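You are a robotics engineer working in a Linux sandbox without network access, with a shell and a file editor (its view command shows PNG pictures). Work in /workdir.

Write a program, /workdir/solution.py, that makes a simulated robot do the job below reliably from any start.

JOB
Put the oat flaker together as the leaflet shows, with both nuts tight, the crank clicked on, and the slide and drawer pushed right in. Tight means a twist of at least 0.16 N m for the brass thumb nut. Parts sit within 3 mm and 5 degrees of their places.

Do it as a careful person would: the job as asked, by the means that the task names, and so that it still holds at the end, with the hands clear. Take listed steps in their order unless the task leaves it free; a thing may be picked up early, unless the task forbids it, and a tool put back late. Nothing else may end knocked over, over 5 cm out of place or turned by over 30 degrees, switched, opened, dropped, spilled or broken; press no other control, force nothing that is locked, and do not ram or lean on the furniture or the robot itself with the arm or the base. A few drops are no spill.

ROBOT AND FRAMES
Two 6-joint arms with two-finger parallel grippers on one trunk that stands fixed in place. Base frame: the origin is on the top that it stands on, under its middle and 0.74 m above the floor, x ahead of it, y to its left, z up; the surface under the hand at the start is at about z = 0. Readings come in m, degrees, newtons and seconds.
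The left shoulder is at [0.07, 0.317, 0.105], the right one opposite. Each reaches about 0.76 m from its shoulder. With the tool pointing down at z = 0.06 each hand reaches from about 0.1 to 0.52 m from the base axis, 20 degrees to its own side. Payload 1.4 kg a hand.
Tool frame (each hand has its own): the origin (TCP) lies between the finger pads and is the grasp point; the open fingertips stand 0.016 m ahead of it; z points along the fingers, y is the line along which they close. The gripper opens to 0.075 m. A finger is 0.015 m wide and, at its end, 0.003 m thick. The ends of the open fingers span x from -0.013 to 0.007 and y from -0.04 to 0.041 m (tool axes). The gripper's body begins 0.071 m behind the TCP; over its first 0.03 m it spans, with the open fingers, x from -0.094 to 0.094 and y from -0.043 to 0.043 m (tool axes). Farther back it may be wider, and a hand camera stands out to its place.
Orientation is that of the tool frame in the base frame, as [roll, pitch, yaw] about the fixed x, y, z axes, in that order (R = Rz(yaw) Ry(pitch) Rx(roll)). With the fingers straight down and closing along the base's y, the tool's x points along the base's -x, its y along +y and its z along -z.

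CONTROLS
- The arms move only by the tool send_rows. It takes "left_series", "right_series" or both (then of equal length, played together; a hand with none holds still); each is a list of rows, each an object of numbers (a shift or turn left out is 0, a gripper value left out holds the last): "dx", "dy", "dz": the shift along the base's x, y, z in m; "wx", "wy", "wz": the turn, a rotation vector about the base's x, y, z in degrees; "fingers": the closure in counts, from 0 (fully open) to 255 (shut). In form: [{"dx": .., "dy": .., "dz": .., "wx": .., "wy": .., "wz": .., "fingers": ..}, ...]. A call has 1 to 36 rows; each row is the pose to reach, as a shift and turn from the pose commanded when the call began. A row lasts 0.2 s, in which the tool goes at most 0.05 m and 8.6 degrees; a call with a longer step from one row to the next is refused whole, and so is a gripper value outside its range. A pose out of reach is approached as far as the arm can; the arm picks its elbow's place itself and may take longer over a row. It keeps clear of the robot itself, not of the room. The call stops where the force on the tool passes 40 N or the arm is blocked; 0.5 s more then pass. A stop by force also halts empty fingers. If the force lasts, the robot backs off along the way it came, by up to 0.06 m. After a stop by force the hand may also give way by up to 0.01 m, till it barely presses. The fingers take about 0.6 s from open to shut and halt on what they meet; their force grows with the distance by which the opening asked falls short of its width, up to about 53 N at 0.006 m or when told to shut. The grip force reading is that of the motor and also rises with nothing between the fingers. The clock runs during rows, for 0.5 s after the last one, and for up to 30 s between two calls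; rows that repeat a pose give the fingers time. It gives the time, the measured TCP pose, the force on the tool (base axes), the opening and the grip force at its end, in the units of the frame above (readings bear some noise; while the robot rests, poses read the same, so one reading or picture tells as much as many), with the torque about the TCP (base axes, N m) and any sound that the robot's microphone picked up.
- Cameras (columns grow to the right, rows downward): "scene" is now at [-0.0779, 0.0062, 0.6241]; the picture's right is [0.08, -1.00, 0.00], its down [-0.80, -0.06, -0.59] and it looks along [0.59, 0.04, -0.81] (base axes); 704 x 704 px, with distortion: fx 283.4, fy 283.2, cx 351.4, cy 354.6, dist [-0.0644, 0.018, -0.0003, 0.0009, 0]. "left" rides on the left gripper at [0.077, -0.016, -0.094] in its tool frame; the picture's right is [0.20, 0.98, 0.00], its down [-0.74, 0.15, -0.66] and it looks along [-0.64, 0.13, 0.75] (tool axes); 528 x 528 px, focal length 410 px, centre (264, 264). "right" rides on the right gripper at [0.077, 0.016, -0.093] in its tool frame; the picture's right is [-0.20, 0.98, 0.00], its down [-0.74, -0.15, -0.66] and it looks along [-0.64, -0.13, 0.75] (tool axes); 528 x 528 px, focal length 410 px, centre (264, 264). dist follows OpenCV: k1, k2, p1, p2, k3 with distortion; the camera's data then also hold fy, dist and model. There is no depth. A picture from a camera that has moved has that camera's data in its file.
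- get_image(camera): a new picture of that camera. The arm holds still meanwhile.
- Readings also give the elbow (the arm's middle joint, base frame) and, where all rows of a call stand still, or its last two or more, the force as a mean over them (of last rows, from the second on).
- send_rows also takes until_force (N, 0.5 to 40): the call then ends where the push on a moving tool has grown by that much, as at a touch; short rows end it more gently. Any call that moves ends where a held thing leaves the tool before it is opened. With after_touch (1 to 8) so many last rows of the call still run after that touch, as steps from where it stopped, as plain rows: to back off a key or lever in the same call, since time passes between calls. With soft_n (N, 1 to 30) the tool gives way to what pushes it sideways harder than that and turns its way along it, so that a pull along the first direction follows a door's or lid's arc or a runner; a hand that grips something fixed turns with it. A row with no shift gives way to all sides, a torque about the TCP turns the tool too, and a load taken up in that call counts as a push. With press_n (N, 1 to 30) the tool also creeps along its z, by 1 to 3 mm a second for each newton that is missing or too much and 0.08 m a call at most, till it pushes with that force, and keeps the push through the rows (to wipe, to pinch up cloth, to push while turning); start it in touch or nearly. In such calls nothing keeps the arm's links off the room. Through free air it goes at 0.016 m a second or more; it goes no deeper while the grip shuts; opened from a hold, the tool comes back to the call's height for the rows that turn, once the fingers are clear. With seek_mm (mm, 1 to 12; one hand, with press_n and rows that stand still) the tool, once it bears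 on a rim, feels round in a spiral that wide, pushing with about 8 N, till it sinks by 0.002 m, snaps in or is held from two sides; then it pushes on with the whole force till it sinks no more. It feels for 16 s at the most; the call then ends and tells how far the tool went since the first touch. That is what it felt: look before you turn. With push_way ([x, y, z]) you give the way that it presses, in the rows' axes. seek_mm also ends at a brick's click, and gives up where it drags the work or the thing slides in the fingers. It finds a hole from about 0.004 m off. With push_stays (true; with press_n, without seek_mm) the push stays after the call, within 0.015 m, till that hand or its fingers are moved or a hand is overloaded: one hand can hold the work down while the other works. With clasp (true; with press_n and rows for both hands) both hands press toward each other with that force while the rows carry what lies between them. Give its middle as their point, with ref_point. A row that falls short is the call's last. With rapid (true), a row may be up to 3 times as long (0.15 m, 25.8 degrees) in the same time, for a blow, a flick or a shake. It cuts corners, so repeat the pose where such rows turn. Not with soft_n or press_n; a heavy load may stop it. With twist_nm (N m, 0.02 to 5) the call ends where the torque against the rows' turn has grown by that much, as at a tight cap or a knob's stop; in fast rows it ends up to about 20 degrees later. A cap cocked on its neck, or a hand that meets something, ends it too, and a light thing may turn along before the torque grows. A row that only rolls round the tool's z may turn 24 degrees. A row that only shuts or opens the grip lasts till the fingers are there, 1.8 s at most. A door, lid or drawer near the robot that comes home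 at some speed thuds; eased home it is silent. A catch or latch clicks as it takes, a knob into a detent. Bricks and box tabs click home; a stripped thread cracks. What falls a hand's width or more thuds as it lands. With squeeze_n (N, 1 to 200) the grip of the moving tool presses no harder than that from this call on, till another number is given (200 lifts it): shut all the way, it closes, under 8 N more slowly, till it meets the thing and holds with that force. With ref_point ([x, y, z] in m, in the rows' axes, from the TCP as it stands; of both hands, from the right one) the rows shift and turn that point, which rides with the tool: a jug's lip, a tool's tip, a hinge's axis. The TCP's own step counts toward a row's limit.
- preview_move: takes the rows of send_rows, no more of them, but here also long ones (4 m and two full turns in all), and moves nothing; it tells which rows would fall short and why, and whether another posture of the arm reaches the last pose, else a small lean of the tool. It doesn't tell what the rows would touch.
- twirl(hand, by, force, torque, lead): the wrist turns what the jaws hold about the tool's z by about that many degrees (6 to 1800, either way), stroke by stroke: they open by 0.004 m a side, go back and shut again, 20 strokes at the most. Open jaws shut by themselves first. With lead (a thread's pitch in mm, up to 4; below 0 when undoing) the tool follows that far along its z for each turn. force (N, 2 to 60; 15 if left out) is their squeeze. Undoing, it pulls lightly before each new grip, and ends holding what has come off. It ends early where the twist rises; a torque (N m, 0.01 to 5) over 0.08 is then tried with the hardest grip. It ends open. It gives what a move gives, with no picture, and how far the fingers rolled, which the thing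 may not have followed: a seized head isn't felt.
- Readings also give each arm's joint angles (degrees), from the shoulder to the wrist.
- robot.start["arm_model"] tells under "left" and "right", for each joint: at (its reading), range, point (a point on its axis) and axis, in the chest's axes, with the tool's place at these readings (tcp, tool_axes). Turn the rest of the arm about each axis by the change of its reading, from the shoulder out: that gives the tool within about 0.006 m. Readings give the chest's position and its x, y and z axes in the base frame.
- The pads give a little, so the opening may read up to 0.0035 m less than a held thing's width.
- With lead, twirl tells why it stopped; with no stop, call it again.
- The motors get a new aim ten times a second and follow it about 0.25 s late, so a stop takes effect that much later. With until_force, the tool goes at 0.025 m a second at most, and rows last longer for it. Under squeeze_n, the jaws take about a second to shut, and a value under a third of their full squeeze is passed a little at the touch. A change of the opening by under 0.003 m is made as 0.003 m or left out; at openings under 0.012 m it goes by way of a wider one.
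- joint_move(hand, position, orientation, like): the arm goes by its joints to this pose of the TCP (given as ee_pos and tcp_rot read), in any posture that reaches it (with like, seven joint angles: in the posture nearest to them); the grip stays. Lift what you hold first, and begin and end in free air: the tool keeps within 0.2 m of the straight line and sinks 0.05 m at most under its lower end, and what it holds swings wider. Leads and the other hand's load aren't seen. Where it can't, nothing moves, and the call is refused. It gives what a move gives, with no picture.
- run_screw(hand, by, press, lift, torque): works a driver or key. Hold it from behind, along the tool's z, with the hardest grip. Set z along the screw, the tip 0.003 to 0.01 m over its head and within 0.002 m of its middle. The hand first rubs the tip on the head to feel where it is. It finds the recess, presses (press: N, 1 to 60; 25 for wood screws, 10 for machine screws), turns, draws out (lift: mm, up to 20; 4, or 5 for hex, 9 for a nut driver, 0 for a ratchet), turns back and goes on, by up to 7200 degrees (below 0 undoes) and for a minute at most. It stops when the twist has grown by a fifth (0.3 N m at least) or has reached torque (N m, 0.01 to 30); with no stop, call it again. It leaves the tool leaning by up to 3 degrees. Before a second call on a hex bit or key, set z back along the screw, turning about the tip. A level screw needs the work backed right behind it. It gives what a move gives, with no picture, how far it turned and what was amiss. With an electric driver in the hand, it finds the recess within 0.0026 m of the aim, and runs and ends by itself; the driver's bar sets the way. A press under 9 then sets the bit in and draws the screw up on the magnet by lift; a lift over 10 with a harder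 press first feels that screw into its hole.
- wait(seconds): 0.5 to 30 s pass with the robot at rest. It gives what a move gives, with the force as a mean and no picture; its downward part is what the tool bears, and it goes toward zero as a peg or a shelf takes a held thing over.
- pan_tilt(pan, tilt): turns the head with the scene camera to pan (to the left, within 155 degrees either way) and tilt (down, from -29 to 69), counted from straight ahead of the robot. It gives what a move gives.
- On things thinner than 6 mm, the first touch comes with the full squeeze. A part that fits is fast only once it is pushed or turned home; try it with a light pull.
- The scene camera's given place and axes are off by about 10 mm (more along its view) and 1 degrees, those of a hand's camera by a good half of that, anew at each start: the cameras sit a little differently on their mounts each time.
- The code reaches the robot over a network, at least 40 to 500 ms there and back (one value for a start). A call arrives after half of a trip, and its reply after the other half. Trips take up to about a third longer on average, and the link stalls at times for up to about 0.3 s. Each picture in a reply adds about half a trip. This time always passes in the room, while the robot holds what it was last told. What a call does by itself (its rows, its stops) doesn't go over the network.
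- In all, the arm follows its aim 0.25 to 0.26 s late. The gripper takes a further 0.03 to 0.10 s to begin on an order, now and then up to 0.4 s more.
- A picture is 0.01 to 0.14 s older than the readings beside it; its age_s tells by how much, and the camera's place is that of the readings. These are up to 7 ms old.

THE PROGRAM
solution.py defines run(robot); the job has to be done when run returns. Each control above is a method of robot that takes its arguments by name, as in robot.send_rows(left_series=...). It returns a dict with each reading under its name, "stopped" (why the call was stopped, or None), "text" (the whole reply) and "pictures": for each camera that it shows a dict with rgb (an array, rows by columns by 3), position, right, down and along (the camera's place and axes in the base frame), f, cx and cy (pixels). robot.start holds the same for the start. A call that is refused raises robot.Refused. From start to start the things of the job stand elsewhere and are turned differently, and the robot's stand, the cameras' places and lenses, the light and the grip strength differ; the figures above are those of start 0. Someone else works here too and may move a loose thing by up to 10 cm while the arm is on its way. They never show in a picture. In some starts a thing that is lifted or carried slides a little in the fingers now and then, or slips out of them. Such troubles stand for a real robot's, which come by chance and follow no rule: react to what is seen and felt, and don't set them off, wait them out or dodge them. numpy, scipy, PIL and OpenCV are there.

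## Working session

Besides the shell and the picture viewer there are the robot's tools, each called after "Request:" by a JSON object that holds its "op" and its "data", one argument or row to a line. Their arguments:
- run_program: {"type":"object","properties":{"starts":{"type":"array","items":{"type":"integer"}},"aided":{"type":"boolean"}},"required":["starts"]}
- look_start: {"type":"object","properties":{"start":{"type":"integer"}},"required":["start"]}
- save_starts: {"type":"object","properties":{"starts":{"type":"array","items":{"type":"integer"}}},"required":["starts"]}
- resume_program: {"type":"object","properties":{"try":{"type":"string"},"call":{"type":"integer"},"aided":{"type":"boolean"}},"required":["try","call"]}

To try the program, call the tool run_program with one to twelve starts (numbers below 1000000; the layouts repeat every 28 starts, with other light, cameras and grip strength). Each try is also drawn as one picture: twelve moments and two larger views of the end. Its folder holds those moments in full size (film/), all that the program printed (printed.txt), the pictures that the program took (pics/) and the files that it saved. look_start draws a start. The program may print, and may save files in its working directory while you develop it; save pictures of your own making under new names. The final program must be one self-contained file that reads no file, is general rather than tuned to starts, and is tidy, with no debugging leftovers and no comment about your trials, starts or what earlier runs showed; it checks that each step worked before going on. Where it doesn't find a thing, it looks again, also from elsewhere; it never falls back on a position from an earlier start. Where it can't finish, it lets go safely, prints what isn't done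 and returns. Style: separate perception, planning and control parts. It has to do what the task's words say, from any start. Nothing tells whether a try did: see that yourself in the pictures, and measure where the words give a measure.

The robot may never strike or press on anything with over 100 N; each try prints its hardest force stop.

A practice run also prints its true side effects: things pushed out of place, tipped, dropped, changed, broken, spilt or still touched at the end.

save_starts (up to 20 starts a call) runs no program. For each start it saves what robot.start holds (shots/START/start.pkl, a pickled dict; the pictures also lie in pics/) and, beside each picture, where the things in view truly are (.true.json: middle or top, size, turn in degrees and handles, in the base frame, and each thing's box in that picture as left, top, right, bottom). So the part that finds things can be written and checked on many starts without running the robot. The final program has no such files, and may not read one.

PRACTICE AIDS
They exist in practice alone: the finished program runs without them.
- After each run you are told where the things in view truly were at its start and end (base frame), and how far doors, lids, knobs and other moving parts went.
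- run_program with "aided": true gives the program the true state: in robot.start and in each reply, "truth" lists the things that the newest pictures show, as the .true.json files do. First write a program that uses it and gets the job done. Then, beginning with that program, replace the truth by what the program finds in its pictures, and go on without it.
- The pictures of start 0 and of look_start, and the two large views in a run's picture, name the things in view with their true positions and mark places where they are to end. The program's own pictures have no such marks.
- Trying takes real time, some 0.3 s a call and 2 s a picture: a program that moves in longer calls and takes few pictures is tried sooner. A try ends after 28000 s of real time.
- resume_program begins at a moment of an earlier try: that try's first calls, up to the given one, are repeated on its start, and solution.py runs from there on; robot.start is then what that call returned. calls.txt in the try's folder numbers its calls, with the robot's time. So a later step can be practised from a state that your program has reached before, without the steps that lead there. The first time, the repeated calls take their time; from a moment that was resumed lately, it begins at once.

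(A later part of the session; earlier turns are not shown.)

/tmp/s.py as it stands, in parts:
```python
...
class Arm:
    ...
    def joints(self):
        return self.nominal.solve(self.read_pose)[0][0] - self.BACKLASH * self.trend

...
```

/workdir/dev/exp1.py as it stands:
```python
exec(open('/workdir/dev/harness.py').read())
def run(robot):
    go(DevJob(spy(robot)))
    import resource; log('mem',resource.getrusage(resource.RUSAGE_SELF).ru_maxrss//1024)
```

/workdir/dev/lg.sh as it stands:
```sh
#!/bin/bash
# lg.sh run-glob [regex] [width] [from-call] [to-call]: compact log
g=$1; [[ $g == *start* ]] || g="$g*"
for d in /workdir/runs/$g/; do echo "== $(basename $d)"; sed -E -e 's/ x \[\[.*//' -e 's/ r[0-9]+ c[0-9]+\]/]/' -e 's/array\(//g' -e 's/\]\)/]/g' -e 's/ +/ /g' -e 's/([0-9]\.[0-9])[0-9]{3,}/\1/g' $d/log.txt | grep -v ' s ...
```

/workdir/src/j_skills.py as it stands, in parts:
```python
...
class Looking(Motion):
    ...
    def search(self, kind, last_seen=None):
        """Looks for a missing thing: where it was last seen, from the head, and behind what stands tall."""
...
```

```bash
cd /workdir; cat src/g_survey.py; N=40 dev/lg.sh 062_start100 '.' 180 868 890
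```

```text
# =====================================================================================
# Perception: taking stock of the table
# =====================================================================================


def disc(radius):
    return cv2.getStructuringElement(cv2.MORPH_ELLIPSE, (2 * radius + 1,) * 2)


def best_apart(rated, kind, count):
    """The best of some pairs of a score and a pose, leaving out those that are much the same."""
    chosen = []
    for _, place in sorted(rated, key=lambda pair: -pair[0]):
        if len(chosen) < count and all(norm(apply(place - other, kind.shape.middle)) > 0.15 * kind.shape.radius
                                       or np.abs(place - other)[:3, :3].max() > 0.1 for other in chosen):
            chosen.append(place)
    return chosen


class Stocktaking:
    """Explains what stands out from the table in one picture, thing by thing.

    Its map is 1 where something is still unexplained, -1 on the bare table and 0 where nothing can be told,
    as beyond the table's far edge.
    """

    def __init__(self, world, picture):
        self.world, self.picture, self.back = world, picture, inverse(picture.pose)
        bare = (picture.tints[..., 0] > 0.72) & (np.abs(picture.tints[..., 1]) < 0.12)
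        self.map = np.where(bare, -1, 1).astype(np.float32)
        spots = picture.on_table(np.dstack(np.meshgrid(*[np.arange(picture.size)] * 2)))
        if world.table is None:
            world.table = self._table_edges(bare, spots)
        self.beyond = (spots[..., 0] > world.table[1, 0]).astype(np.float32)
        self.map[((spots[..., :2] < world.table[0]) | (spots[..., :2] > world.table[1])).any(-1)] = 0
        for shape, T, _ in picture.blockers:
            self._cross_out(shape, T, 0.003)
        for arm in world.arms:
            self._cross_out(arm_shape(arm), self.back, 0.0)
        for thing in world.things:
            if thing.shape.depth(apply(inverse(thing.pose), picture.pose[None, :3, 3]))[0] > 0.02:
                self._cross_out(thing.shape, self.back @ thing.pose, 0.004)

    @staticmethod
    def _table_edges(bare, spots):
        within = bare & (np.abs(spots[..., 0] - 0.5) < 0.45) & (np.abs(spots[..., 1]) < 1)
        labels = ndimage.label(cv2.morphologyEx(within.astype(np.uint8), cv2.MORPH_OPEN, disc(3)))[0]
        points = spots[labels == np.argmax(np.bincount(labels[labels > 0]))]
        return np.percentile(points[:, :2], [0.2, 99.8], axis=0) + [[0, 0.03], [-0.02, -0.03]]

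    def _cross_out(self, shape, T, margin):
        pixels = margin * self.picture.f / max(apply(T, shape.middle)[2], 0.1)
        self.map[cv2.dilate(self.picture.outline(shape, T), disc(int(pixels + 1))) > 0] = 0

    def _seeds(self, kind, lying, count):
        """Spots on the table where there is a patch of about the right size."""
        step = max(0.004, kind.shape.radius / 4)
        xs, ys = (np.arange(low, high, step) for low, high in self.world.table.T)
        spots = np.array([(x, y, min(apply(lying, kind.shape.middle)[2], 0.065)) for x in xs for y in ys])
        points = apply(self.back, spots)
        keep = (points[:, 2] > 0.05) & self.picture.inside(self.picture.project(points))
        spots, points = spots[keep], points[keep]
        pixels, radii = self.picture.project(points), kind.shape.radius * self.picture.f / points[:, 2:]
        sums = cv2.integral(np.maximum(self.map, 0))

        def mean(part):
            (a, b), (c, d) = (np.clip(pixels + sign * part * radii + 1, 0, self.picture.size).astype(int).T for sign in BOTH)
            return (sums[b, a] - sums[b, c] - sums[d, a] + sums[d, c]) / np.maximum((a - c) * (b - d), 1)

        merit, chosen = mean(0.5) - 1.3 * mean(1.6) + 0.5 * mean(1.0), []
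        while len(chosen) < count and len(merit) and merit.max() > 0.03:
            chosen.append(spots[np.argmax(merit)])
            merit[np.linalg.norm(spots - chosen[-1], axis=1) < kind.shape.radius] = 0
        return chosen

    def _slide(self, shape, place, window):
        """Slides a shape's outline over the map; gives the best contrast and the pose that has it."""
        T = self.back @ place
        pixels, middle = self.picture.project(apply(T, shape.corners)), apply(place, shape.middle)
        extent = np.ptp(pixels, axis=0).max()
        scale = 1 + int(extent // 60)
        reach = int(window * extent / scale)
        corner = np.floor(pixels.min(0)) - 4 * scale
        width, height = (np.ptp(pixels, axis=0) / scale).astype(int) + 10
        inside = self.picture.outline(shape, T, np.zeros((height, width), np.uint8), corner, scale)
        around = cv2.dilate(inside, disc(3)) - inside
        inside, around = ((mask / max(2 * mask.sum(), 1)).astype(np.float32) for mask in (inside, around))
        warp = np.c_[scale * np.eye(2), corner - reach * scale + (scale - 1) / 2]

        def overlap(image, kernel):
            patch = cv2.warpAffine(image, warp, (width + 2 * reach, height + 2 * reach),
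                                   flags=cv2.INTER_LINEAR | cv2.WARP_INVERSE_MAP)
            return cv2.matchTemplate(patch, kernel, cv2.TM_CCORR)

        tall = overlap(self.beyond, inside) if middle[2] > 0.03 else 0
        _, contrast, _, best = cv2.minMaxLoc(overlap(self.map, inside - around) + tall)
        pixel = self.picture.project(apply(self.back, middle)) + scale * (np.array(best) - reach)
        return contrast, pose(self.picture.on_table(pixel, middle[2]) - middle) @ place

    def _fitted(self, kind, place):
        """The pose that the picture's edges make of a guess, and how well they bear it out."""
        thing = Thing(kind, place)
        pixels = kind.shape.radius * self.picture.f / apply(self.back, thing.middle)[2]
        reaches = (20, 8) * int(pixels > 60) + (8,) * int(pixels > 25) + (5, 3, 2, 2)
        fit = Adjustment(self.world, [self.picture], {thing: ON_TABLE * (1 + (pixels > 60))}, hands=HAND_SPREADS / 100,
                         reaches=reaches)
        return fit.poses[thing], fit.support[thing]

    def _score(self, kind, place, support):
        outline = self.picture.outline(kind.shape, self.back @ place) > 0
        fresh = outline & (self.map > 0)
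        if fresh.sum() < 0.15 * outline.sum() or not fresh.any():
            return 0.0
        odd = 0.0 if kind.tint is None else max(0.0, norm(self.picture.tints[fresh].mean(0) - kind.tint) - 0.15)
        return self._slide(kind.shape, place, 0)[0] + 0.7 * support - odd

    def candidates(self, kind, tumbled):
        """Fitted poses, each with its support, for a kind of thing that lies as it was set out, or has tumbled."""
        found = []
        for lying in kind.lying if tumbled else kind.lying[:1]:
            for spot in self._seeds(kind, lying, 6 + kind.count):
                yaws = kind.yaws(lying, 15, 180 if tumbled else kind.facing)
                trials = [self._slide(kind.shape, kind.at(spot, yaw, lying), 0.3) for yaw in yaws]
                found += sorted(trials, key=lambda pair: -pair[0])[:3]
        found = [self._slide(kind.shape, place, 0.1) for place in best_apart(found, kind, 24)]
        return [self._fitted(kind, place) for place in best_apart(found, kind, 20 if tumbled else 4 + 4 * kind.count)]

    def find(self, kinds, tumbled=False, least=0.7):
        """Lets the missing kinds compete for what is unexplained, and adds the winners to the world."""
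        entries = [[np.inf, kind, *found] for kind in filter(self.world.missing, kinds)
                   for found in self.candidates(kind, tumbled)]
        while entries:
            entry = max(entries, key=lambda each: each[0])
            bound, kind, place, support = entry
            entry[0] = self._score(kind, place, support) if self.world.missing(kind) else 0.0
            if entry[0] < least:
                entries = [each for each in entries if each is not entry]
            elif entry[0] >= bound:
                log('found', kind.name, round(entry[0], 2), apply(place, kind.shape.middle) * 1e3) if len(self.world.things) > 22 or tumbled or entry[0] < 1 else 0  #D
                self.world.add(kind.name, place).tumbled = tumbled
                self._cross_out(kind.shape, self.back @ place, 0.004)

    def find_all(self):
        """The first stocktaking: everything lies as it was set out, the rollers and guards on their stands."""
        for least in (1.1, 1.0, 0.85, 0.7):
            self.find(SET_OUT, least=least)


def arm_shape(arm):
    """A rough hull of an arm's links, in the base frame."""
    joints = [arm.kin.mount[:3, 3], *arm.kin.chain(arm.joints)[1][0]]
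    ball = 0.042 * np.vstack([np.eye(3), -np.eye(3), 0.58 * np.array(list(itertools.product(BOTH, repeat=3)))])
    return Shape([Solid(np.vstack([a + ball, b + ball]) / MM, 0) for a, b in zip(joints, joints[1:])])
== 062_start100
[876 1511s] fit locate drawer drawer 0.91/561
[876 1511s] moves drawer [165.49 20.3 28.24] [('left', 61, [ 0.01, -0.87, -0.5 ], [240.14, 2.75])]
[880 1520s] fit before grasp drawer 0.70/253
[882 1523s] TROUBLE drawer the hand cannot get at the drawer
[886 1527s] fit locate drawer drawer 0.87/562
[886 1527s] moves drawer [161. 20.15 28.25] [('right', 95, [-0.01, 0.87, -0.5 ], [240.14, 2.75])]
```

```bash
cd /workdir; cat > dev/slipstat.py <<'E'
import glob,re,sys,os
rows=[]
for f in sorted(glob.glob('/workdir/runs/0[4-9]*/log.txt')):
    run=f.split('/')[-2]
    if int(run[:3])<int(sys.argv[1]) or run[:3] in('058','059','060'): continue
    L=open(f).read().split('\n'); closed=None; n=0; kind=None; seen=[]
    for i,l in enumerate(L):
        m=re.match(r'\[(\d+) (\d+)s',l)
        if not m: continue
        if '] closed' in l: closed=int(m[2]); n+=1; seen=[]
        if '] moves' in l: kind=l.split('moves ')[1].split(' [')[0]; mv=l.count("('")
        if '] hover' in l: seen.append('H')
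        if 'fit sight' in l: seen.append('s')
        if 'left the tool' in l and ' call ' in l:
            nxt=next((x for x in L[i:i+60] if '] moves' in x),''); 
            rows.append((run,m[1],kind,mv,n,int(m[2])-closed,''.join(seen),re.search(r'row (\d+)',l)[1],'thud' in l,nxt.split('moves ')[-1].split(']')[0][:40]))
for r in rows: print(*r)
print(len(rows))
E
python3 dev/slipstat.py 47; ls -d runs/0{47,49,5[0-7],62}_*/log.txt | wc -l
```

```text
047_start41 1197 drawer 1 25 41 sssH 8 False lid [ 418.52 -527.45   19.35
047_start43 230 bush 1 7 4 s 6 True bush [550.05  41.22  10.85
047_start46 78 bush 2 1 3 s 9 False bush [337.72  14.9   10.85
047_start46 1532 drawer 1 35 38 sssH 8 False 
049_start49 746 crank 2 18 2  3 False crank [ 398.33 -153.63   10.  
049_start51 76 bush 1 1 3 s 3 False bush [ 254.92 -103.45   10.55
057_start71 89 bush 1 2 1  3 False bush [547.1  -73.44  10.55
057_start73 99 bush 2 2 4 s 4 False bush [167.73  48.53  10.84
057_start73 164 bush 1 5 4 s 5 False bush [328.7  189.43  15.4 
057_start74 564 nut 1 16 4 s 5 True nut [ 255.25 -199.33    8.  
057_start74 758 hopper 1 21 4 s 5 False slide [ 261.9  -383.47    8.61
057_start76 93 bush 1 2 1  3 False bush [167.2   -6.82  10.55
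057_start76 772 slide 1 19 1  3 False slide [ 238.12 -356.03    8.6 
057_start76 880 drawer 2 24 7 s 21 True 
062_start100 256 bush 1 6 2  3 False bush [436.12 411.47  10.55
062_start101 480 nut 1 14 2  3 False nut [ 182.5  -172.49    8.  
062_start102 97 bush 1 2 3 s 3 False bush [192.43  38.08  10.55
062_start102 212 bush 1 7 4 s 5 False bush [250.32 -51.09  10.55
062_start102 739 crank 1 20 9 s 20 True crank [ 286.27 -224.46   31.72
062_start102 994 drawer 2 28 4 s 11 False drawer [ 284.41 -506.36   28.25
062_start103 181 bush 2 4 4 s 8 False bush [168.12 347.43  10.55
062_start103 406 clamp 1 12 3 s 4 False clamp [388.88 429.96  12.  
062_start103 724 crank 1 18 5 s 7 True crank [ 184.31 -115.84    9.99
062_start106 102 bush 1 2 2  3 False bush [195.55 -59.63  10.55
062_start97 839 drawer 1 20 12 s 8 False drawer [ 300.61 -463.75   28.25
25
46
```

```bash
cd /workdir && ls && cat solution.py && python3 dev/build.py /tmp/s.py && wc -l /tmp/s.py src/*
```

```text
dev
old
pics
runs
shots
snap
solution.py
src
start0
view
exec(open('/workdir/dev/exp1.py').read())
undefined set()
unused defs set()
unused globals set()
set-only attrs set()
unused local resting {'_place'}
lines 3037 long [1476]
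  3037 /tmp/s.py
    94 src/a_geometry.py
   127 src/b_shapes.py
   145 src/c_parts.py
    81 src/d_kinematics.py
   235 src/e_world.py
   232 src/f_vision.py
   301 src/g_perception.py
   153 src/g_survey.py
   523 src/h_planning.py
   176 src/h_seats.py
   183 src/i_control.py
   285 src/j_skills.py
   238 src/k_handling.py
   122 src/l_fastening.py
   143 src/m_job.py
  6075 total
```

```bash
cd /workdir && sed -n 1476p /tmp/s.py && cat dev/exp1.py && cat dev/harness.py && cat src/m_job.py src/k_handling.py
```

```text
        """The least gap for each row of joints.  The links' small gaps count less; a guard gap of about nothing is no bar."""
exec(open('/workdir/dev/harness.py').read())
def run(robot):
    go(DevJob(spy(robot)))
    import resource; log('mem',resource.getrusage(resource.RUSAGE_SELF).ru_maxrss//1024)
"""development only: loads src, logs, checkpoints, overlays"""
import os
os.environ['OMP_NUM_THREADS']=os.environ['OPENBLAS_NUM_THREADS']='1'
import glob, pickle, time, sys, json, traceback, io
for _f in sorted(glob.glob('/workdir/src/*.py')): exec(compile(open(_f).read(),_f,'exec'))
cv2.setNumThreads(1)
np.set_printoptions(precision=2,suppress=True,linewidth=170)
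_log=open('log.txt','a',buffering=1); T0=time.time(); U=np.array([1e3,1e3,1e3,1,1,1])
class Spy:
    def __init__(s,robot,n=0): s._r=robot; s.start=robot.start; s.n=n; s.Refused=robot.Refused; s.t=0; s.last_truth=[]; s.keep(robot.start)
    def keep(s,r):
        s.t=r.get('t',s.t)
        if r.get('truth'): s.last_truth=r['truth']
    def __getattr__(s,name):
        f=getattr(s._r,name)
        def g(**k):
            r=f(**k); s.n+=1; s.keep(r); s.last=r
            extra={a:b for a,b in k.items() if 'series' not in a and a!='camera'}
            if name=='preview_move': return r
            if r.get('stopped') or 'out of reach' in r.get('text','') or 'sound' in r.get('text','').lower() or VERBOSE and extra: log('  call',name,extra,'stopped:',r.get('stopped'),'|',' / '.join(l for l in r['text'].split('\n') if not l.startswith(('left_','right_','chest','head','t:','truth','left joints','right joints')))[:500])
            odd={a:b for a,b in r.items() if not a.startswith(('left_','right_','chest','head pan','truth','left joints','right joints')) and a not in ('t','text','pictures','stopped','taken','stops so far') and not a.startswith('stopped in') and 'out of reach' not in a}
            for a in [a for a in odd if a.startswith('hardest')]:
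                if s.__dict__.get('hard')==odd[a]: del odd[a]
                else: s.hard=odd[a]
            if odd and name!='preview_move': log('  ODD',name,str(odd)[:300])
            return r
        return g
SPY=None; VERBOSE=False
def log(*a):
    print('[%d %.0fs r%.0f c%.0f]'%(SPY.n,SPY.t,time.time()-T0,time.process_time()) if SPY else '',*a,file=_log)
def overlay(items,size=None,gamma=0.75):
    pic=items[0][0]; pts=[pic.project(apply(T,sh.points[visible_edges(pic,sh,T,o)])) for _,sh,T,o in items]
    k=1.5; box=np.array([0,0,pic.size])
    if size and len(pts[0]):
        lo,hi=pts[0].min(0),pts[0].max(0); w=max((hi-lo).max()*1.5+30,160); box=np.array([*((lo+hi)/2-w/2),w]); k=size/w
    n=size or int(box[2]*k); M=np.array([[k,0,-box[0]*k],[0,k,-box[1]*k]])
    im=(255*(np.clip(cv2.warpAffine(pic.rgb,M,(n,n),flags=cv2.INTER_CUBIC),0,255)/255)**gamma).astype(np.uint8)
    for P,c in zip(pts,[(0,255,0),(0,255,255),(255,255,0),(255,0,255)]*9):
        for p in (P-box[:2])*k: cv2.circle(im,(int(p[0]*8),int(p[1]*8)),6,c,-1,cv2.LINE_AA,3)
    return im[::-1,::-1].copy() if pic.size==528 else im
def show(adj,name,size=None):
    items=adj.fit.items
    for i,pic in enumerate(dict.fromkeys(it[0] for it in items)):
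        cv2.imwrite('o%04d_%s%s.jpg'%(SPY.n,name.replace(' ','_'),'_b'*i),overlay([it for it in items if it[0] is pic],size)[...,::-1])
    log('  fit',name,' '.join('%s %.2f/%d'%(t.kind.name,adj.support[t],adj.count[t]) for t in adj.things),'x',(adj.fit.x.reshape(-1,6)*U).round(1).tolist())
class _P(pickle.Pickler):
    def persistent_id(s,o):
        if isinstance(o,Spy): return ('robot',)
        if isinstance(o,Kind) and KINDS.get(o.name) is o: return ('kind',o.name)
        if isinstance(o,Shape):
            for k in KINDS.values():
                if k.shape is o: return ('shape',k.name)
        if isinstance(o,type(log)) and globals().get(o.__name__) is o: return ('class',o.__name__)
        if isinstance(o,type) and globals().get(o.__name__) is o and o.__module__ not in sys.builtin_module_names and o.__name__ in OWN: return ('class',o.__name__)
class _U(pickle.Unpickler):
    def persistent_load(s,p): return {'robot':lambda:SPY,'kind':lambda:KINDS[p[1]],'shape':lambda:KINDS[p[1]].shape,'class':lambda:globals()[p[1]]}[p[0]]()
import re
OWN={'DevJob'}|{m for _f in glob.glob('/workdir/src/*.py') for m in re.findall(r'^class (\w+)',open(_f).read(),re.M)}
def checkpoint(job,name=''):
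    with open('ck%04d.pkl'%SPY.n,'wb') as f: _P(f).dump(job)
    log('CHECKPOINT',name)
def restore(path,cls=None):
    SPY.n=int(path[-8:-4]); job=_U(open(path,'rb')).load()
    if cls: job.__class__=cls
    job.__dict__.setdefault('random',np.random.default_rng(0))
    for a in job.arms: a.__dict__.setdefault('refused',[]); a.__dict__.setdefault('trail',a.aim[None]); a.__dict__.setdefault('trend',a.heading.copy())
    return job
def keep(pic,name):
    if pic is not None: cv2.imwrite('o%04d_%s.jpg'%(SPY.n,name),(255*(pic.rgb[::-1,::-1,::-1]/255)**.7).astype(np.uint8),[1,97])
def start_number(): return int(re.findall(r'start(\d+)',os.getcwd())[0])
def spy(robot):
    global SPY; SPY=Spy(robot); return SPY
NAMES={'bronze bush':'bush','long roller':'long roller','short roller':'short roller','clear guard':'guard','bearing clamp':'clamp','oat hopper':'hopper','feed slide':'slide','hopper lid':'lid','flake drawer':'drawer','brass thumb nut':'nut','flaker crank':'crank'}
def truth_in_frame(job,name):
    F=inverse(job.world.frame.place)
    return [((apply(F,t['centre'])*1e3).round(1).tolist(),round(t['yaw']),t['tilt']) for t in getattr(SPY,'last_truth',[]) if NAMES.get(t['name'])==name]
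class DevJob(Job):
    until=None
    def survey(s):
        if s.world.frame is None:
            Job.survey(s); log('frame',s.world.frame.place[:2,3]*1e3,yaw_of(s.world.frame.place)); checkpoint(s,'calibrated')
    def persist(s,step):
        if step.done: return
        if step.title==s.until: raise KeyboardInterrupt('stop')
        Job.persist(s,step); checkpoint(s,step.title)
def go(s):
    try: s.run()
    except (Exception,KeyboardInterrupt): log(traceback.format_exc())
def ck(run,title):
    d='/workdir/runs/%s_start%d'%(run,start_number())
    n=int([l for l in open(d+'/log.txt') if 'CHECKPOINT '+title in l][0][1:].split()[0]); return '%s/ck%04d.pkl'%(d,n)
# =====================================================================================
# The job
# =====================================================================================


class Step:
    """One part to put in, and how far that has got."""

    def __init__(self, title, name, seats, *details):
        self.title, self.name, self.make_seats, self.details = title, name, seats, details
        self.part = self.seat = None
        self.snapped = self.done = False

    def seats(self, world):
        on_hopper = self.name in ("slide", "lid")
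        return self.make_seats(world.named("hopper")[0] if on_hopper else world.frame, *self.details)


def leaflet():
    ends, sides = ((1, "back"), (-1, "front")), ((1, "left"), (-1, "right"))
    steps = [Step("%s %s bush" % (a, b), "bush", bush_seats, end, side) for end, a in ends for side, b in sides]
    steps += [Step(name, name, roller_seats, end, name) for end, name in ((1, "short roller"), (-1, "long roller"))]
    steps += [Step(word + " guard", "guard", guard_seats, end) for end, word in ends]
    steps += [Step(word + " " + name, name, seats, side) for name, seats in (("clamp", clamp_seats), ("nut", nut_seats))
              for side, word in sides]
    last = {"crank": crank_seats, "hopper": hopper_seats, "slide": slide_seats, "drawer": drawer_seats, "lid": lid_seats}
    return steps + [Step(name, name, seats) for name, seats in last.items()]


class Job(Fastening):
    """Goes through the leaflet."""

    ATTEMPTS = 10
    HANDLES = {"slide": (-15.5, 0, 8), "drawer": (-30.1, 0, 29.8)}

    def __init__(self, robot):
        super().__init__(robot)
        self.steps = leaflet()

    def run(self):
        try:
            self.survey()
            for step in self.steps:
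                self.persist(step)
        except Exception as trouble:
            print("Gave up: %s." % trouble)
            print("Not done: %s." % ", ".join(step.title for step in self.steps if not step.done))
            log("GAVE UP", traceback.format_exc())  #D
        else:
            print("The flaker is put together.")
        self.stand_clear()
        log("END")  #D

    def persist(self, step):
        """Whatever goes wrong in a step, tries it again from what is then seen and felt."""
        for attempt in range(self.ATTEMPTS):
            if attempt % 4 == 0:
                self.left.refused, self.right.refused = [], []
            try:
                return self.carry_out(step, attempt)
            except Exception:
                log("TROUBLE", step.title, sys.exc_info()[1] if isinstance(sys.exc_info()[1], Trouble) else "BUG " + traceback.format_exc())  #D
                if attempt == self.ATTEMPTS - 1:
                    raise

    def carry_out(self, step, attempt):
        """Takes a step on from wherever earlier attempts have left it."""
        seats, held = step.seats(self.world), self.still_held()
        usable = held and held.kind.name == step.name and stops_in_reach(self.world, held, seats)
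        if held and (not usable or attempt % 3 == 0 and step.name != "guard"):
            held = self.set_aside(held)
        self.find_lost()
        if held:
            self.put_in(step, held, usable[attempt % len(usable)])
        elif step.part not in self.world.things:
            parts = self.loose_parts(step.name)
            thing = parts[attempt // 3 % len(parts)]
            self.clear_way(thing, seats)
            self.put_in(step, thing, self.fetch(thing, seats))
        elif not self.inspect(step.part, step.seat, out=step.seat.play):
            self.retake(step.part, step.seat)
            self.put_in(step, step.part, step.seat)
        self.make_fast(step)
        self.watcher, step.done = None, True

    def clear_way(self, thing, seats):
        """Moves the loose parts aside that lie where this one is to go."""
        places = [place for seat in seats for place in (seat.home, seat.route[0])]
        for other in in_the_way(self.world, thing.shape, places, thing):
            if not self.remove(other, places[1][:3, 3]):
                self.shove(other)

    def put_in(self, step, thing, seat):
        """Puts a held part into its seat, lets go and sees that it sits there."""
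        arm, step.part, thing.fitted = thing.holder, None, False
        try:
            if step.name == "nut":
                self.start_thread(thing, seat)
            else:
                self.enter(thing, seat)
                self.sink(thing, seat)
            if step.name == "crank":
                self.click_on(thing, seat)
        except Trouble:
            if not thing.dropped:
                self.draw_out(thing, seat)
                raise
            if seat.distance(thing) > seat.depth + 0.005:
                raise
        self.let_go(thing, seat)
        step.part, step.seat, step.snapped, thing.fitted = thing, seat, arm.snapped, True
        if not self.inspect(thing, seat, list(filter(None, (arm, self.watcher))), seat.play):
            raise Trouble("the %s sits badly" % step.name)
        self.watcher = None

    def make_fast(self, step):
        thing, seat = step.part, step.seat
        if step.name == "nut":
            thing.place = seat.out_by(seat.out(thing.place))
            self.screw_down(thing, seat)
        elif step.name == "crank" and not step.snapped:
            self.press_on(thing, seat)
        elif step.name in self.HANDLES:
            self.push_home(thing, seat, self.HANDLES[step.name])
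        if step.name != "hopper":
            thing.place = seat.resting(thing.place)

    def stand_clear(self):
        """Leaves both hands empty and folded away."""
        def empty_hands():
            held = self.still_held()
            if held:
                self.set_aside(held)

        for action in (empty_hands, lambda: self.park(self.left), lambda: self.park(self.right)):
            try:
                action()
            except Exception as trouble:
                print("Could not stand clear: %s." % trouble)


def run(robot):
    Job(robot).run()
# =====================================================================================
# Control: picking up, putting down and putting in
# =====================================================================================


class Handling(Looking):
    """What the two arms can do with one part at a time."""

    def approach(self, thing, plan):
        """Plans till a hand may hover over a thing for the first of the moves; gives those moves, or None."""
        for _ in range(15):
            moves = plan()
            if moves is None:
                break
            arm, grasp, stop = moves[0][:3]
            log("moves", thing.kind.name, thing.middle * 1e3, [(m.arm.side, m.grasp, (m.target.place @ thing.kind.grasps[m.grasp])[:3, 2], m.target.place[:2, 3] * 1e3) for m in moves])  #D
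            tool = thing.pose @ thing.kind.grasps[grasp]
            try:
                self.travel(arm, stop.backed_off(tool), thing.kind.widths[grasp] + 2 * stop.gap, [tool])
            except Barred:
                continue
            return moves
        return None

    def pick(self, thing, move):
        """Takes up the thing on the table that a hand hovers over, by a last look unless it is hidden from there."""
        found = find_again(self.world, self.cameras.of_hand(move.arm), thing)
        show(found, "before grasp")  #D
        if found.count[thing] > 20:
            if found.support[thing] < 0.4:
                move.arm.refused.append((thing.pose @ thing.kind.grasps[move.grasp], 1.0))
                raise Trouble("the %s is no longer where it lay" % thing.kind.name)
            found.accept()
        self.take(thing, move, move.source.way)

    def retake(self, thing, seat):
        """Takes a part out of its seat again."""
        moves = self.approach(thing, lambda: plan_retaking(self.world, thing, seat))
        if moves is None:
            raise Trouble("no hand can get at the %s" % thing.kind.name)
        self.steady(moves[0].arm, seat.base, thing)
        self.take(thing, moves[0], (seat.out(thing.pose) - seat.out(seat.route[0])) * seat.inward)

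    def take(self, thing, move, away):
        arm, kind = move.arm, thing.kind
        grasp, width = kind.grasps[move.grasp], kind.widths[move.grasp]
        if arm.settle(thing.pose @ grasp) or norm(difference(arm.pose, thing.pose @ grasp)[:3]) > 0.006:
            arm.refused.append((thing.pose @ grasp, 4.0))
            arm.line(move.source.backed_off(thing.pose @ grasp))
            raise Trouble("the hand cannot get at the %s" % kind.name)
        arm.fingers(0, squeeze_n=50)
        miss = difference(np.eye(4), inverse(arm.pose) @ thing.pose @ grasp)
        log("closed", arm.opening * 1e3, width * 1e3, miss * U, arm.force)  #D
        if not -0.004 < arm.opening - width < 0.003:
            arm.refused.append((thing.pose @ grasp, 2.0))
            self.withdraw(arm, move.source)
            raise Trouble("the fingers missed the %s" % kind.name)
        thing.holder, thing.grasp, thing.width, arm.snapped = arm, move.grasp, arm.opening, False
        thing.grip = thing.grasped = displaced(np.eye(4), miss * [1, 0, 1, 0, 1, 0]) @ inverse(grasp)
        arm.weight, arm.centre = WEIGHTS[kind.name], apply(thing.grip, thing.shape.middle)
        self.lead(thing, between(thing.pose, pose(away) @ thing.pose, 0.012))
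        self.sight(thing)

    def withdraw(self, arm, stop):
        arm.weight = 0.0
        arm.fingers(arm.opening + 2 * stop.gap + 0.001)
        arm.line(stop.backed_off(arm.goal))

    def let_go(self, thing, stop):
        arm, thing.place, thing.holder = thing.holder, thing.pose, None
        self.withdraw(arm, stop)

    def carry(self, thing, stop):
        """Takes a held thing to where the route to a stop begins."""
        tools = [place @ inverse(thing.grip) for place in (*stop.route, stop.place)]
        self.travel(thing.holder, tools[0], beyond=tools[1:])

    def put_down(self, thing, stop):
        arm = thing.holder
        self.carry(thing, stop)
        arm.line(lifted(stop.place, -0.002) @ inverse(thing.grip), step=0.01)
        self.let_go(thing, stop)
        thing.place = stop.place
        thing.tumbled = all(stop.place[2, :3] @ lying[2, :3] < 0.99 for lying in thing.kind.lying)

    def fetch(self, thing, seats):
        """Takes a loose thing in a grasp that suits one of the seats; gives that seat.

        A hopper is stood up first, since only then can its front be told from its back.
        """
        for _ in range(7):
            self.locate(thing)
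            targets = [] if thing.kind.name == "hopper" and thing.askew else seats
            moves = self.approach(thing, lambda: plan_moves(self.world, thing, targets))
            if moves is None:
                if not any(self.remove(other, thing.middle) for other in blockers(self.world, thing, targets)):
                    self.shove(thing)
                continue
            self.pick(thing, moves[0])
            if moves[0].target in seats:
                return moves[0].target
            self.put_down(thing, moves[0].target)
        raise Trouble("the %s does not come to lie as needed" % thing.kind.name)

    def remove(self, thing, point):
        """Moves a loose thing well away from a point; tells whether that could be done."""
        self.locate(thing)
        moves = self.approach(thing, lambda: plan_removal(self.world, thing, point))
        if moves:
            self.pick(thing, moves[0])
            self.put_down(thing, moves[0].target)
        return bool(moves)

    def shove(self, thing):
        """Pushes a thing that no hand can take along the table, with shut fingertips."""
        for start, stroke in [] if thing.kind.name in STOOD else shoves(self.world, thing):
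            for arm, tool in pushing_poses(self.world, thing, start, stroke, 0.035 * Z, 125):
                try:
                    self.travel(arm, lifted(tool, 0.035), 0.0, [tool, pose(stroke) @ tool])
                except Barred:
                    continue
                log("shove", thing.kind.name, thing.middle * 1e3, stroke * 1e3, arm.side, tool[:3, 2])  #D
                self.steady(arm, thing)
                stopped = arm.settle(tool) or arm.line(pose(stroke) @ tool, 0.006)
                arm.line(pose(0.035 * Z - 0.008 * unit(stroke)) @ arm.goal)
                thing.place, thing.tumbled = pose(stroke - 0.01 * unit(stroke)) @ thing.place, True
                return self.must(stopped)
        raise Trouble("no hand can take the %s" % thing.kind.name)

    def lead(self, thing, places, seat=None, pushes=0.0):
        """Leads a held thing through poses, pushing it into the seat with so many newtons."""
        arm, tools = thing.holder, [place @ inverse(thing.grip) for place in places]
        if seat is None:
            return self.must(arm.through(tools))
        arm.count_from_here()
        point = apply(thing.grip @ inverse(seat.home), seat.edge)
        return self.must(arm.through(tools, forces=np.outer(pushes, seat.inward), point=point))

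    def hover(self, thing, seat, misses):
        """Brings a held part over the mouth of its seat and gives the poses that lead in from there.

        They make up for a part of what the arm has missed by, and stray the more the more tries have failed.
        """
        stray = np.cross(seat.inward, self.random.normal(0, min(len(misses), 6) * 0.0003, 3))
        places = [pose(stray) @ seat.at(row) for row in seat.entry]
        thing.holder.settle(places[0] @ inverse(thing.grip))
        self.sight(thing, seat.base)
        miss = np.clip(difference(places[0], thing.pose)[:3], -0.004, 0.004)
        misses.append(miss - seat.inward * (miss @ seat.inward))
        log("hover", difference(places[0], thing.pose) * U, stray * 1e3)  #D
        return [pose(-0.5 * np.mean(misses, 0)) @ place for place in places[1:]]

    def enter(self, thing, seat):
        """Gets a held part started in its seat, trying again where it stays on the rim."""
        misses = []
        self.carry(thing, seat)
        for attempt in range(8):
            if attempt == (0 if seat.view else 2):
                self.watch(thing, seat)
            if attempt == 0:
                self.sight(thing, seat.base)
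            places = self.hover(thing, seat, misses)
            if not has_room(self.world, thing, seat):
                raise Trouble("the %s has slid too far in the hand" % thing.kind.name)
            self.lead(thing, places + places[-1:], seat, np.r_[np.zeros(len(places) - 2), 0.5, 1, 1] * seat.push)
            short = seat.out(thing.pose) - seat.out(seat.route[-1])
            log("entered", attempt, "short %.1f" % (short * 1e3), difference(seat.route[-1], thing.pose) * U, thing.holder.force)  #D
            if short < seat.lag:
                return
            clear = pose(-0.006 * seat.inward) @ thing.pose
            self.lead(thing, [clear] + between(clear, seat.route[0], 0.004, 4))
        raise Trouble("the %s does not go in" % thing.kind.name)

    def sink(self, thing, seat):
        """Takes a part that has entered its seat as far as the hand goes along, rocking it where it sticks."""
        goal = seat.out(seat.place)
        self.lead(thing, between(seat.out_by(seat.out(thing.pose)), seat.out_by(goal - 0.002), 0.005))
        for rocking in (1.5, 3, 3, 4, 4, 4):
            log("sunk", rocking, "short %.1f" % ((seat.out(thing.pose) - goal) * 1e3), difference(seat.place, thing.pose) * U, thing.holder.force)  #D
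            if seat.out(thing.pose) < 1.2 * goal + 0.0012:
                break
            deeper = seat.out_by(max(goal - 0.002, seat.out(thing.pose) - 0.008))
            rocked = [displaced(deeper, np.r_[0, 0, 0, sign * rocking * axis]) for axis in seat.axes.T for sign in BOTH]
            self.lead(thing, rocked + between(deeper, seat.out_by(max(goal - 0.002, seat.out(deeper) - 0.005)), 0.005))
        self.lead(thing, [seat.out_by(seat.out(thing.pose))])
        if seat.out(thing.pose) > 1.2 * goal + 0.005:
            raise Trouble("the %s sticks" % thing.kind.name)

    def draw_out(self, thing, seat):
        """Takes a held part back to where it is clear of its seat."""
        length = seat.out(seat.route[0]) - seat.out(thing.pose)
        if length > 0 and seat.distance(thing) < seat.depth + 0.03:
            self.lead(thing, between(thing.pose, pose(-length * seat.inward) @ thing.pose, 0.008))

    def still_held(self):
        """After a failed step, strikes off what has slipped out of a hand; gives what has not, or None."""
        self.watcher = None
        for thing in filter(None, map(self.world.load, self.arms)):
            if not thing.dropped:
                return thing
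            thing.holder.weight, thing.place, thing.holder = 0.0, thing.pose, None
            self.world.lose(thing)
        return None

    def find_lost(self):
        while self.world.lost:
            thing = self.world.lost.pop()
            self.search(thing.kind, thing.middle)

    def set_aside(self, thing):
        """Puts a held thing down on the table; a guard, which would not stand there, goes back into its block."""
        if thing.kind.name == "guard":
            stops = [seat for block in self.world.named("guard block") for seat in block_seats(block)
                     if not self.world.taken(apply(seat.home, thing.shape.middle), thing)]
        else:
            stops = table_halts(self.world, thing, thing.kind.lying)
        for stop in stops_in_reach(self.world, thing, stops)[:8]:
            try:
                return self.put_down(thing, stop) if stop.mouth is None else self.put_back(thing, stop)
            except Barred:
                continue
        raise Trouble("there is no room to put the %s down" % thing.kind.name)

    def put_back(self, thing, seat):
        self.enter(thing, seat)
        self.sink(thing, seat)
        self.let_go(thing, seat)
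        thing.place, self.watcher = seat.home, None

    def loose_parts(self, name):
        """The loose parts of a kind, the nearest to the frame first."""
        stand = KINDS.get(STOOD.get(name))
        if stand and not self.world.named(STANDS[stand.name][0][0]) and (self.world.named(stand.name) or self.search(stand)):
            self.locate(self.world.named(stand.name)[0], 0.08, 60)
            self.world.unpack(self.world.named(stand.name)[0])
        if not self.world.loose(name) and not self.search(KINDS[name]):
            raise Trouble("no %s is to be found" % name)
        return sorted(self.world.loose(name), key=lambda thing: norm(thing.middle - self.world.frame.middle))
```

```bash
cd /workdir && python3 - <<'E'
import re
p='src/h_planning.py'
s=open(p).read()
a='"""The least gap for each row of joints.  The links\' small gaps count less; a guard gap of about nothing is no bar."""'
assert a in s
s=s.replace(a,'"""The least gap for each row of joints; the links\' small gaps count less, and a nil guard gap is no bar."""')
open(p,'w').write(s)
E
python3 dev/build.py /tmp/s.py; cp -r src snap/s18; cat dev/exp1.py
```

```text
undefined set()
unused defs set()
unused globals set()
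set-only attrs set()
unused local resting {'_place'}
lines 3037 long []
exec(open('/workdir/dev/harness.py').read())
def run(robot):
    go(DevJob(spy(robot)))
    import resource; log('mem',resource.getrusage(resource.RUSAGE_SELF).ru_maxrss//1024)
```

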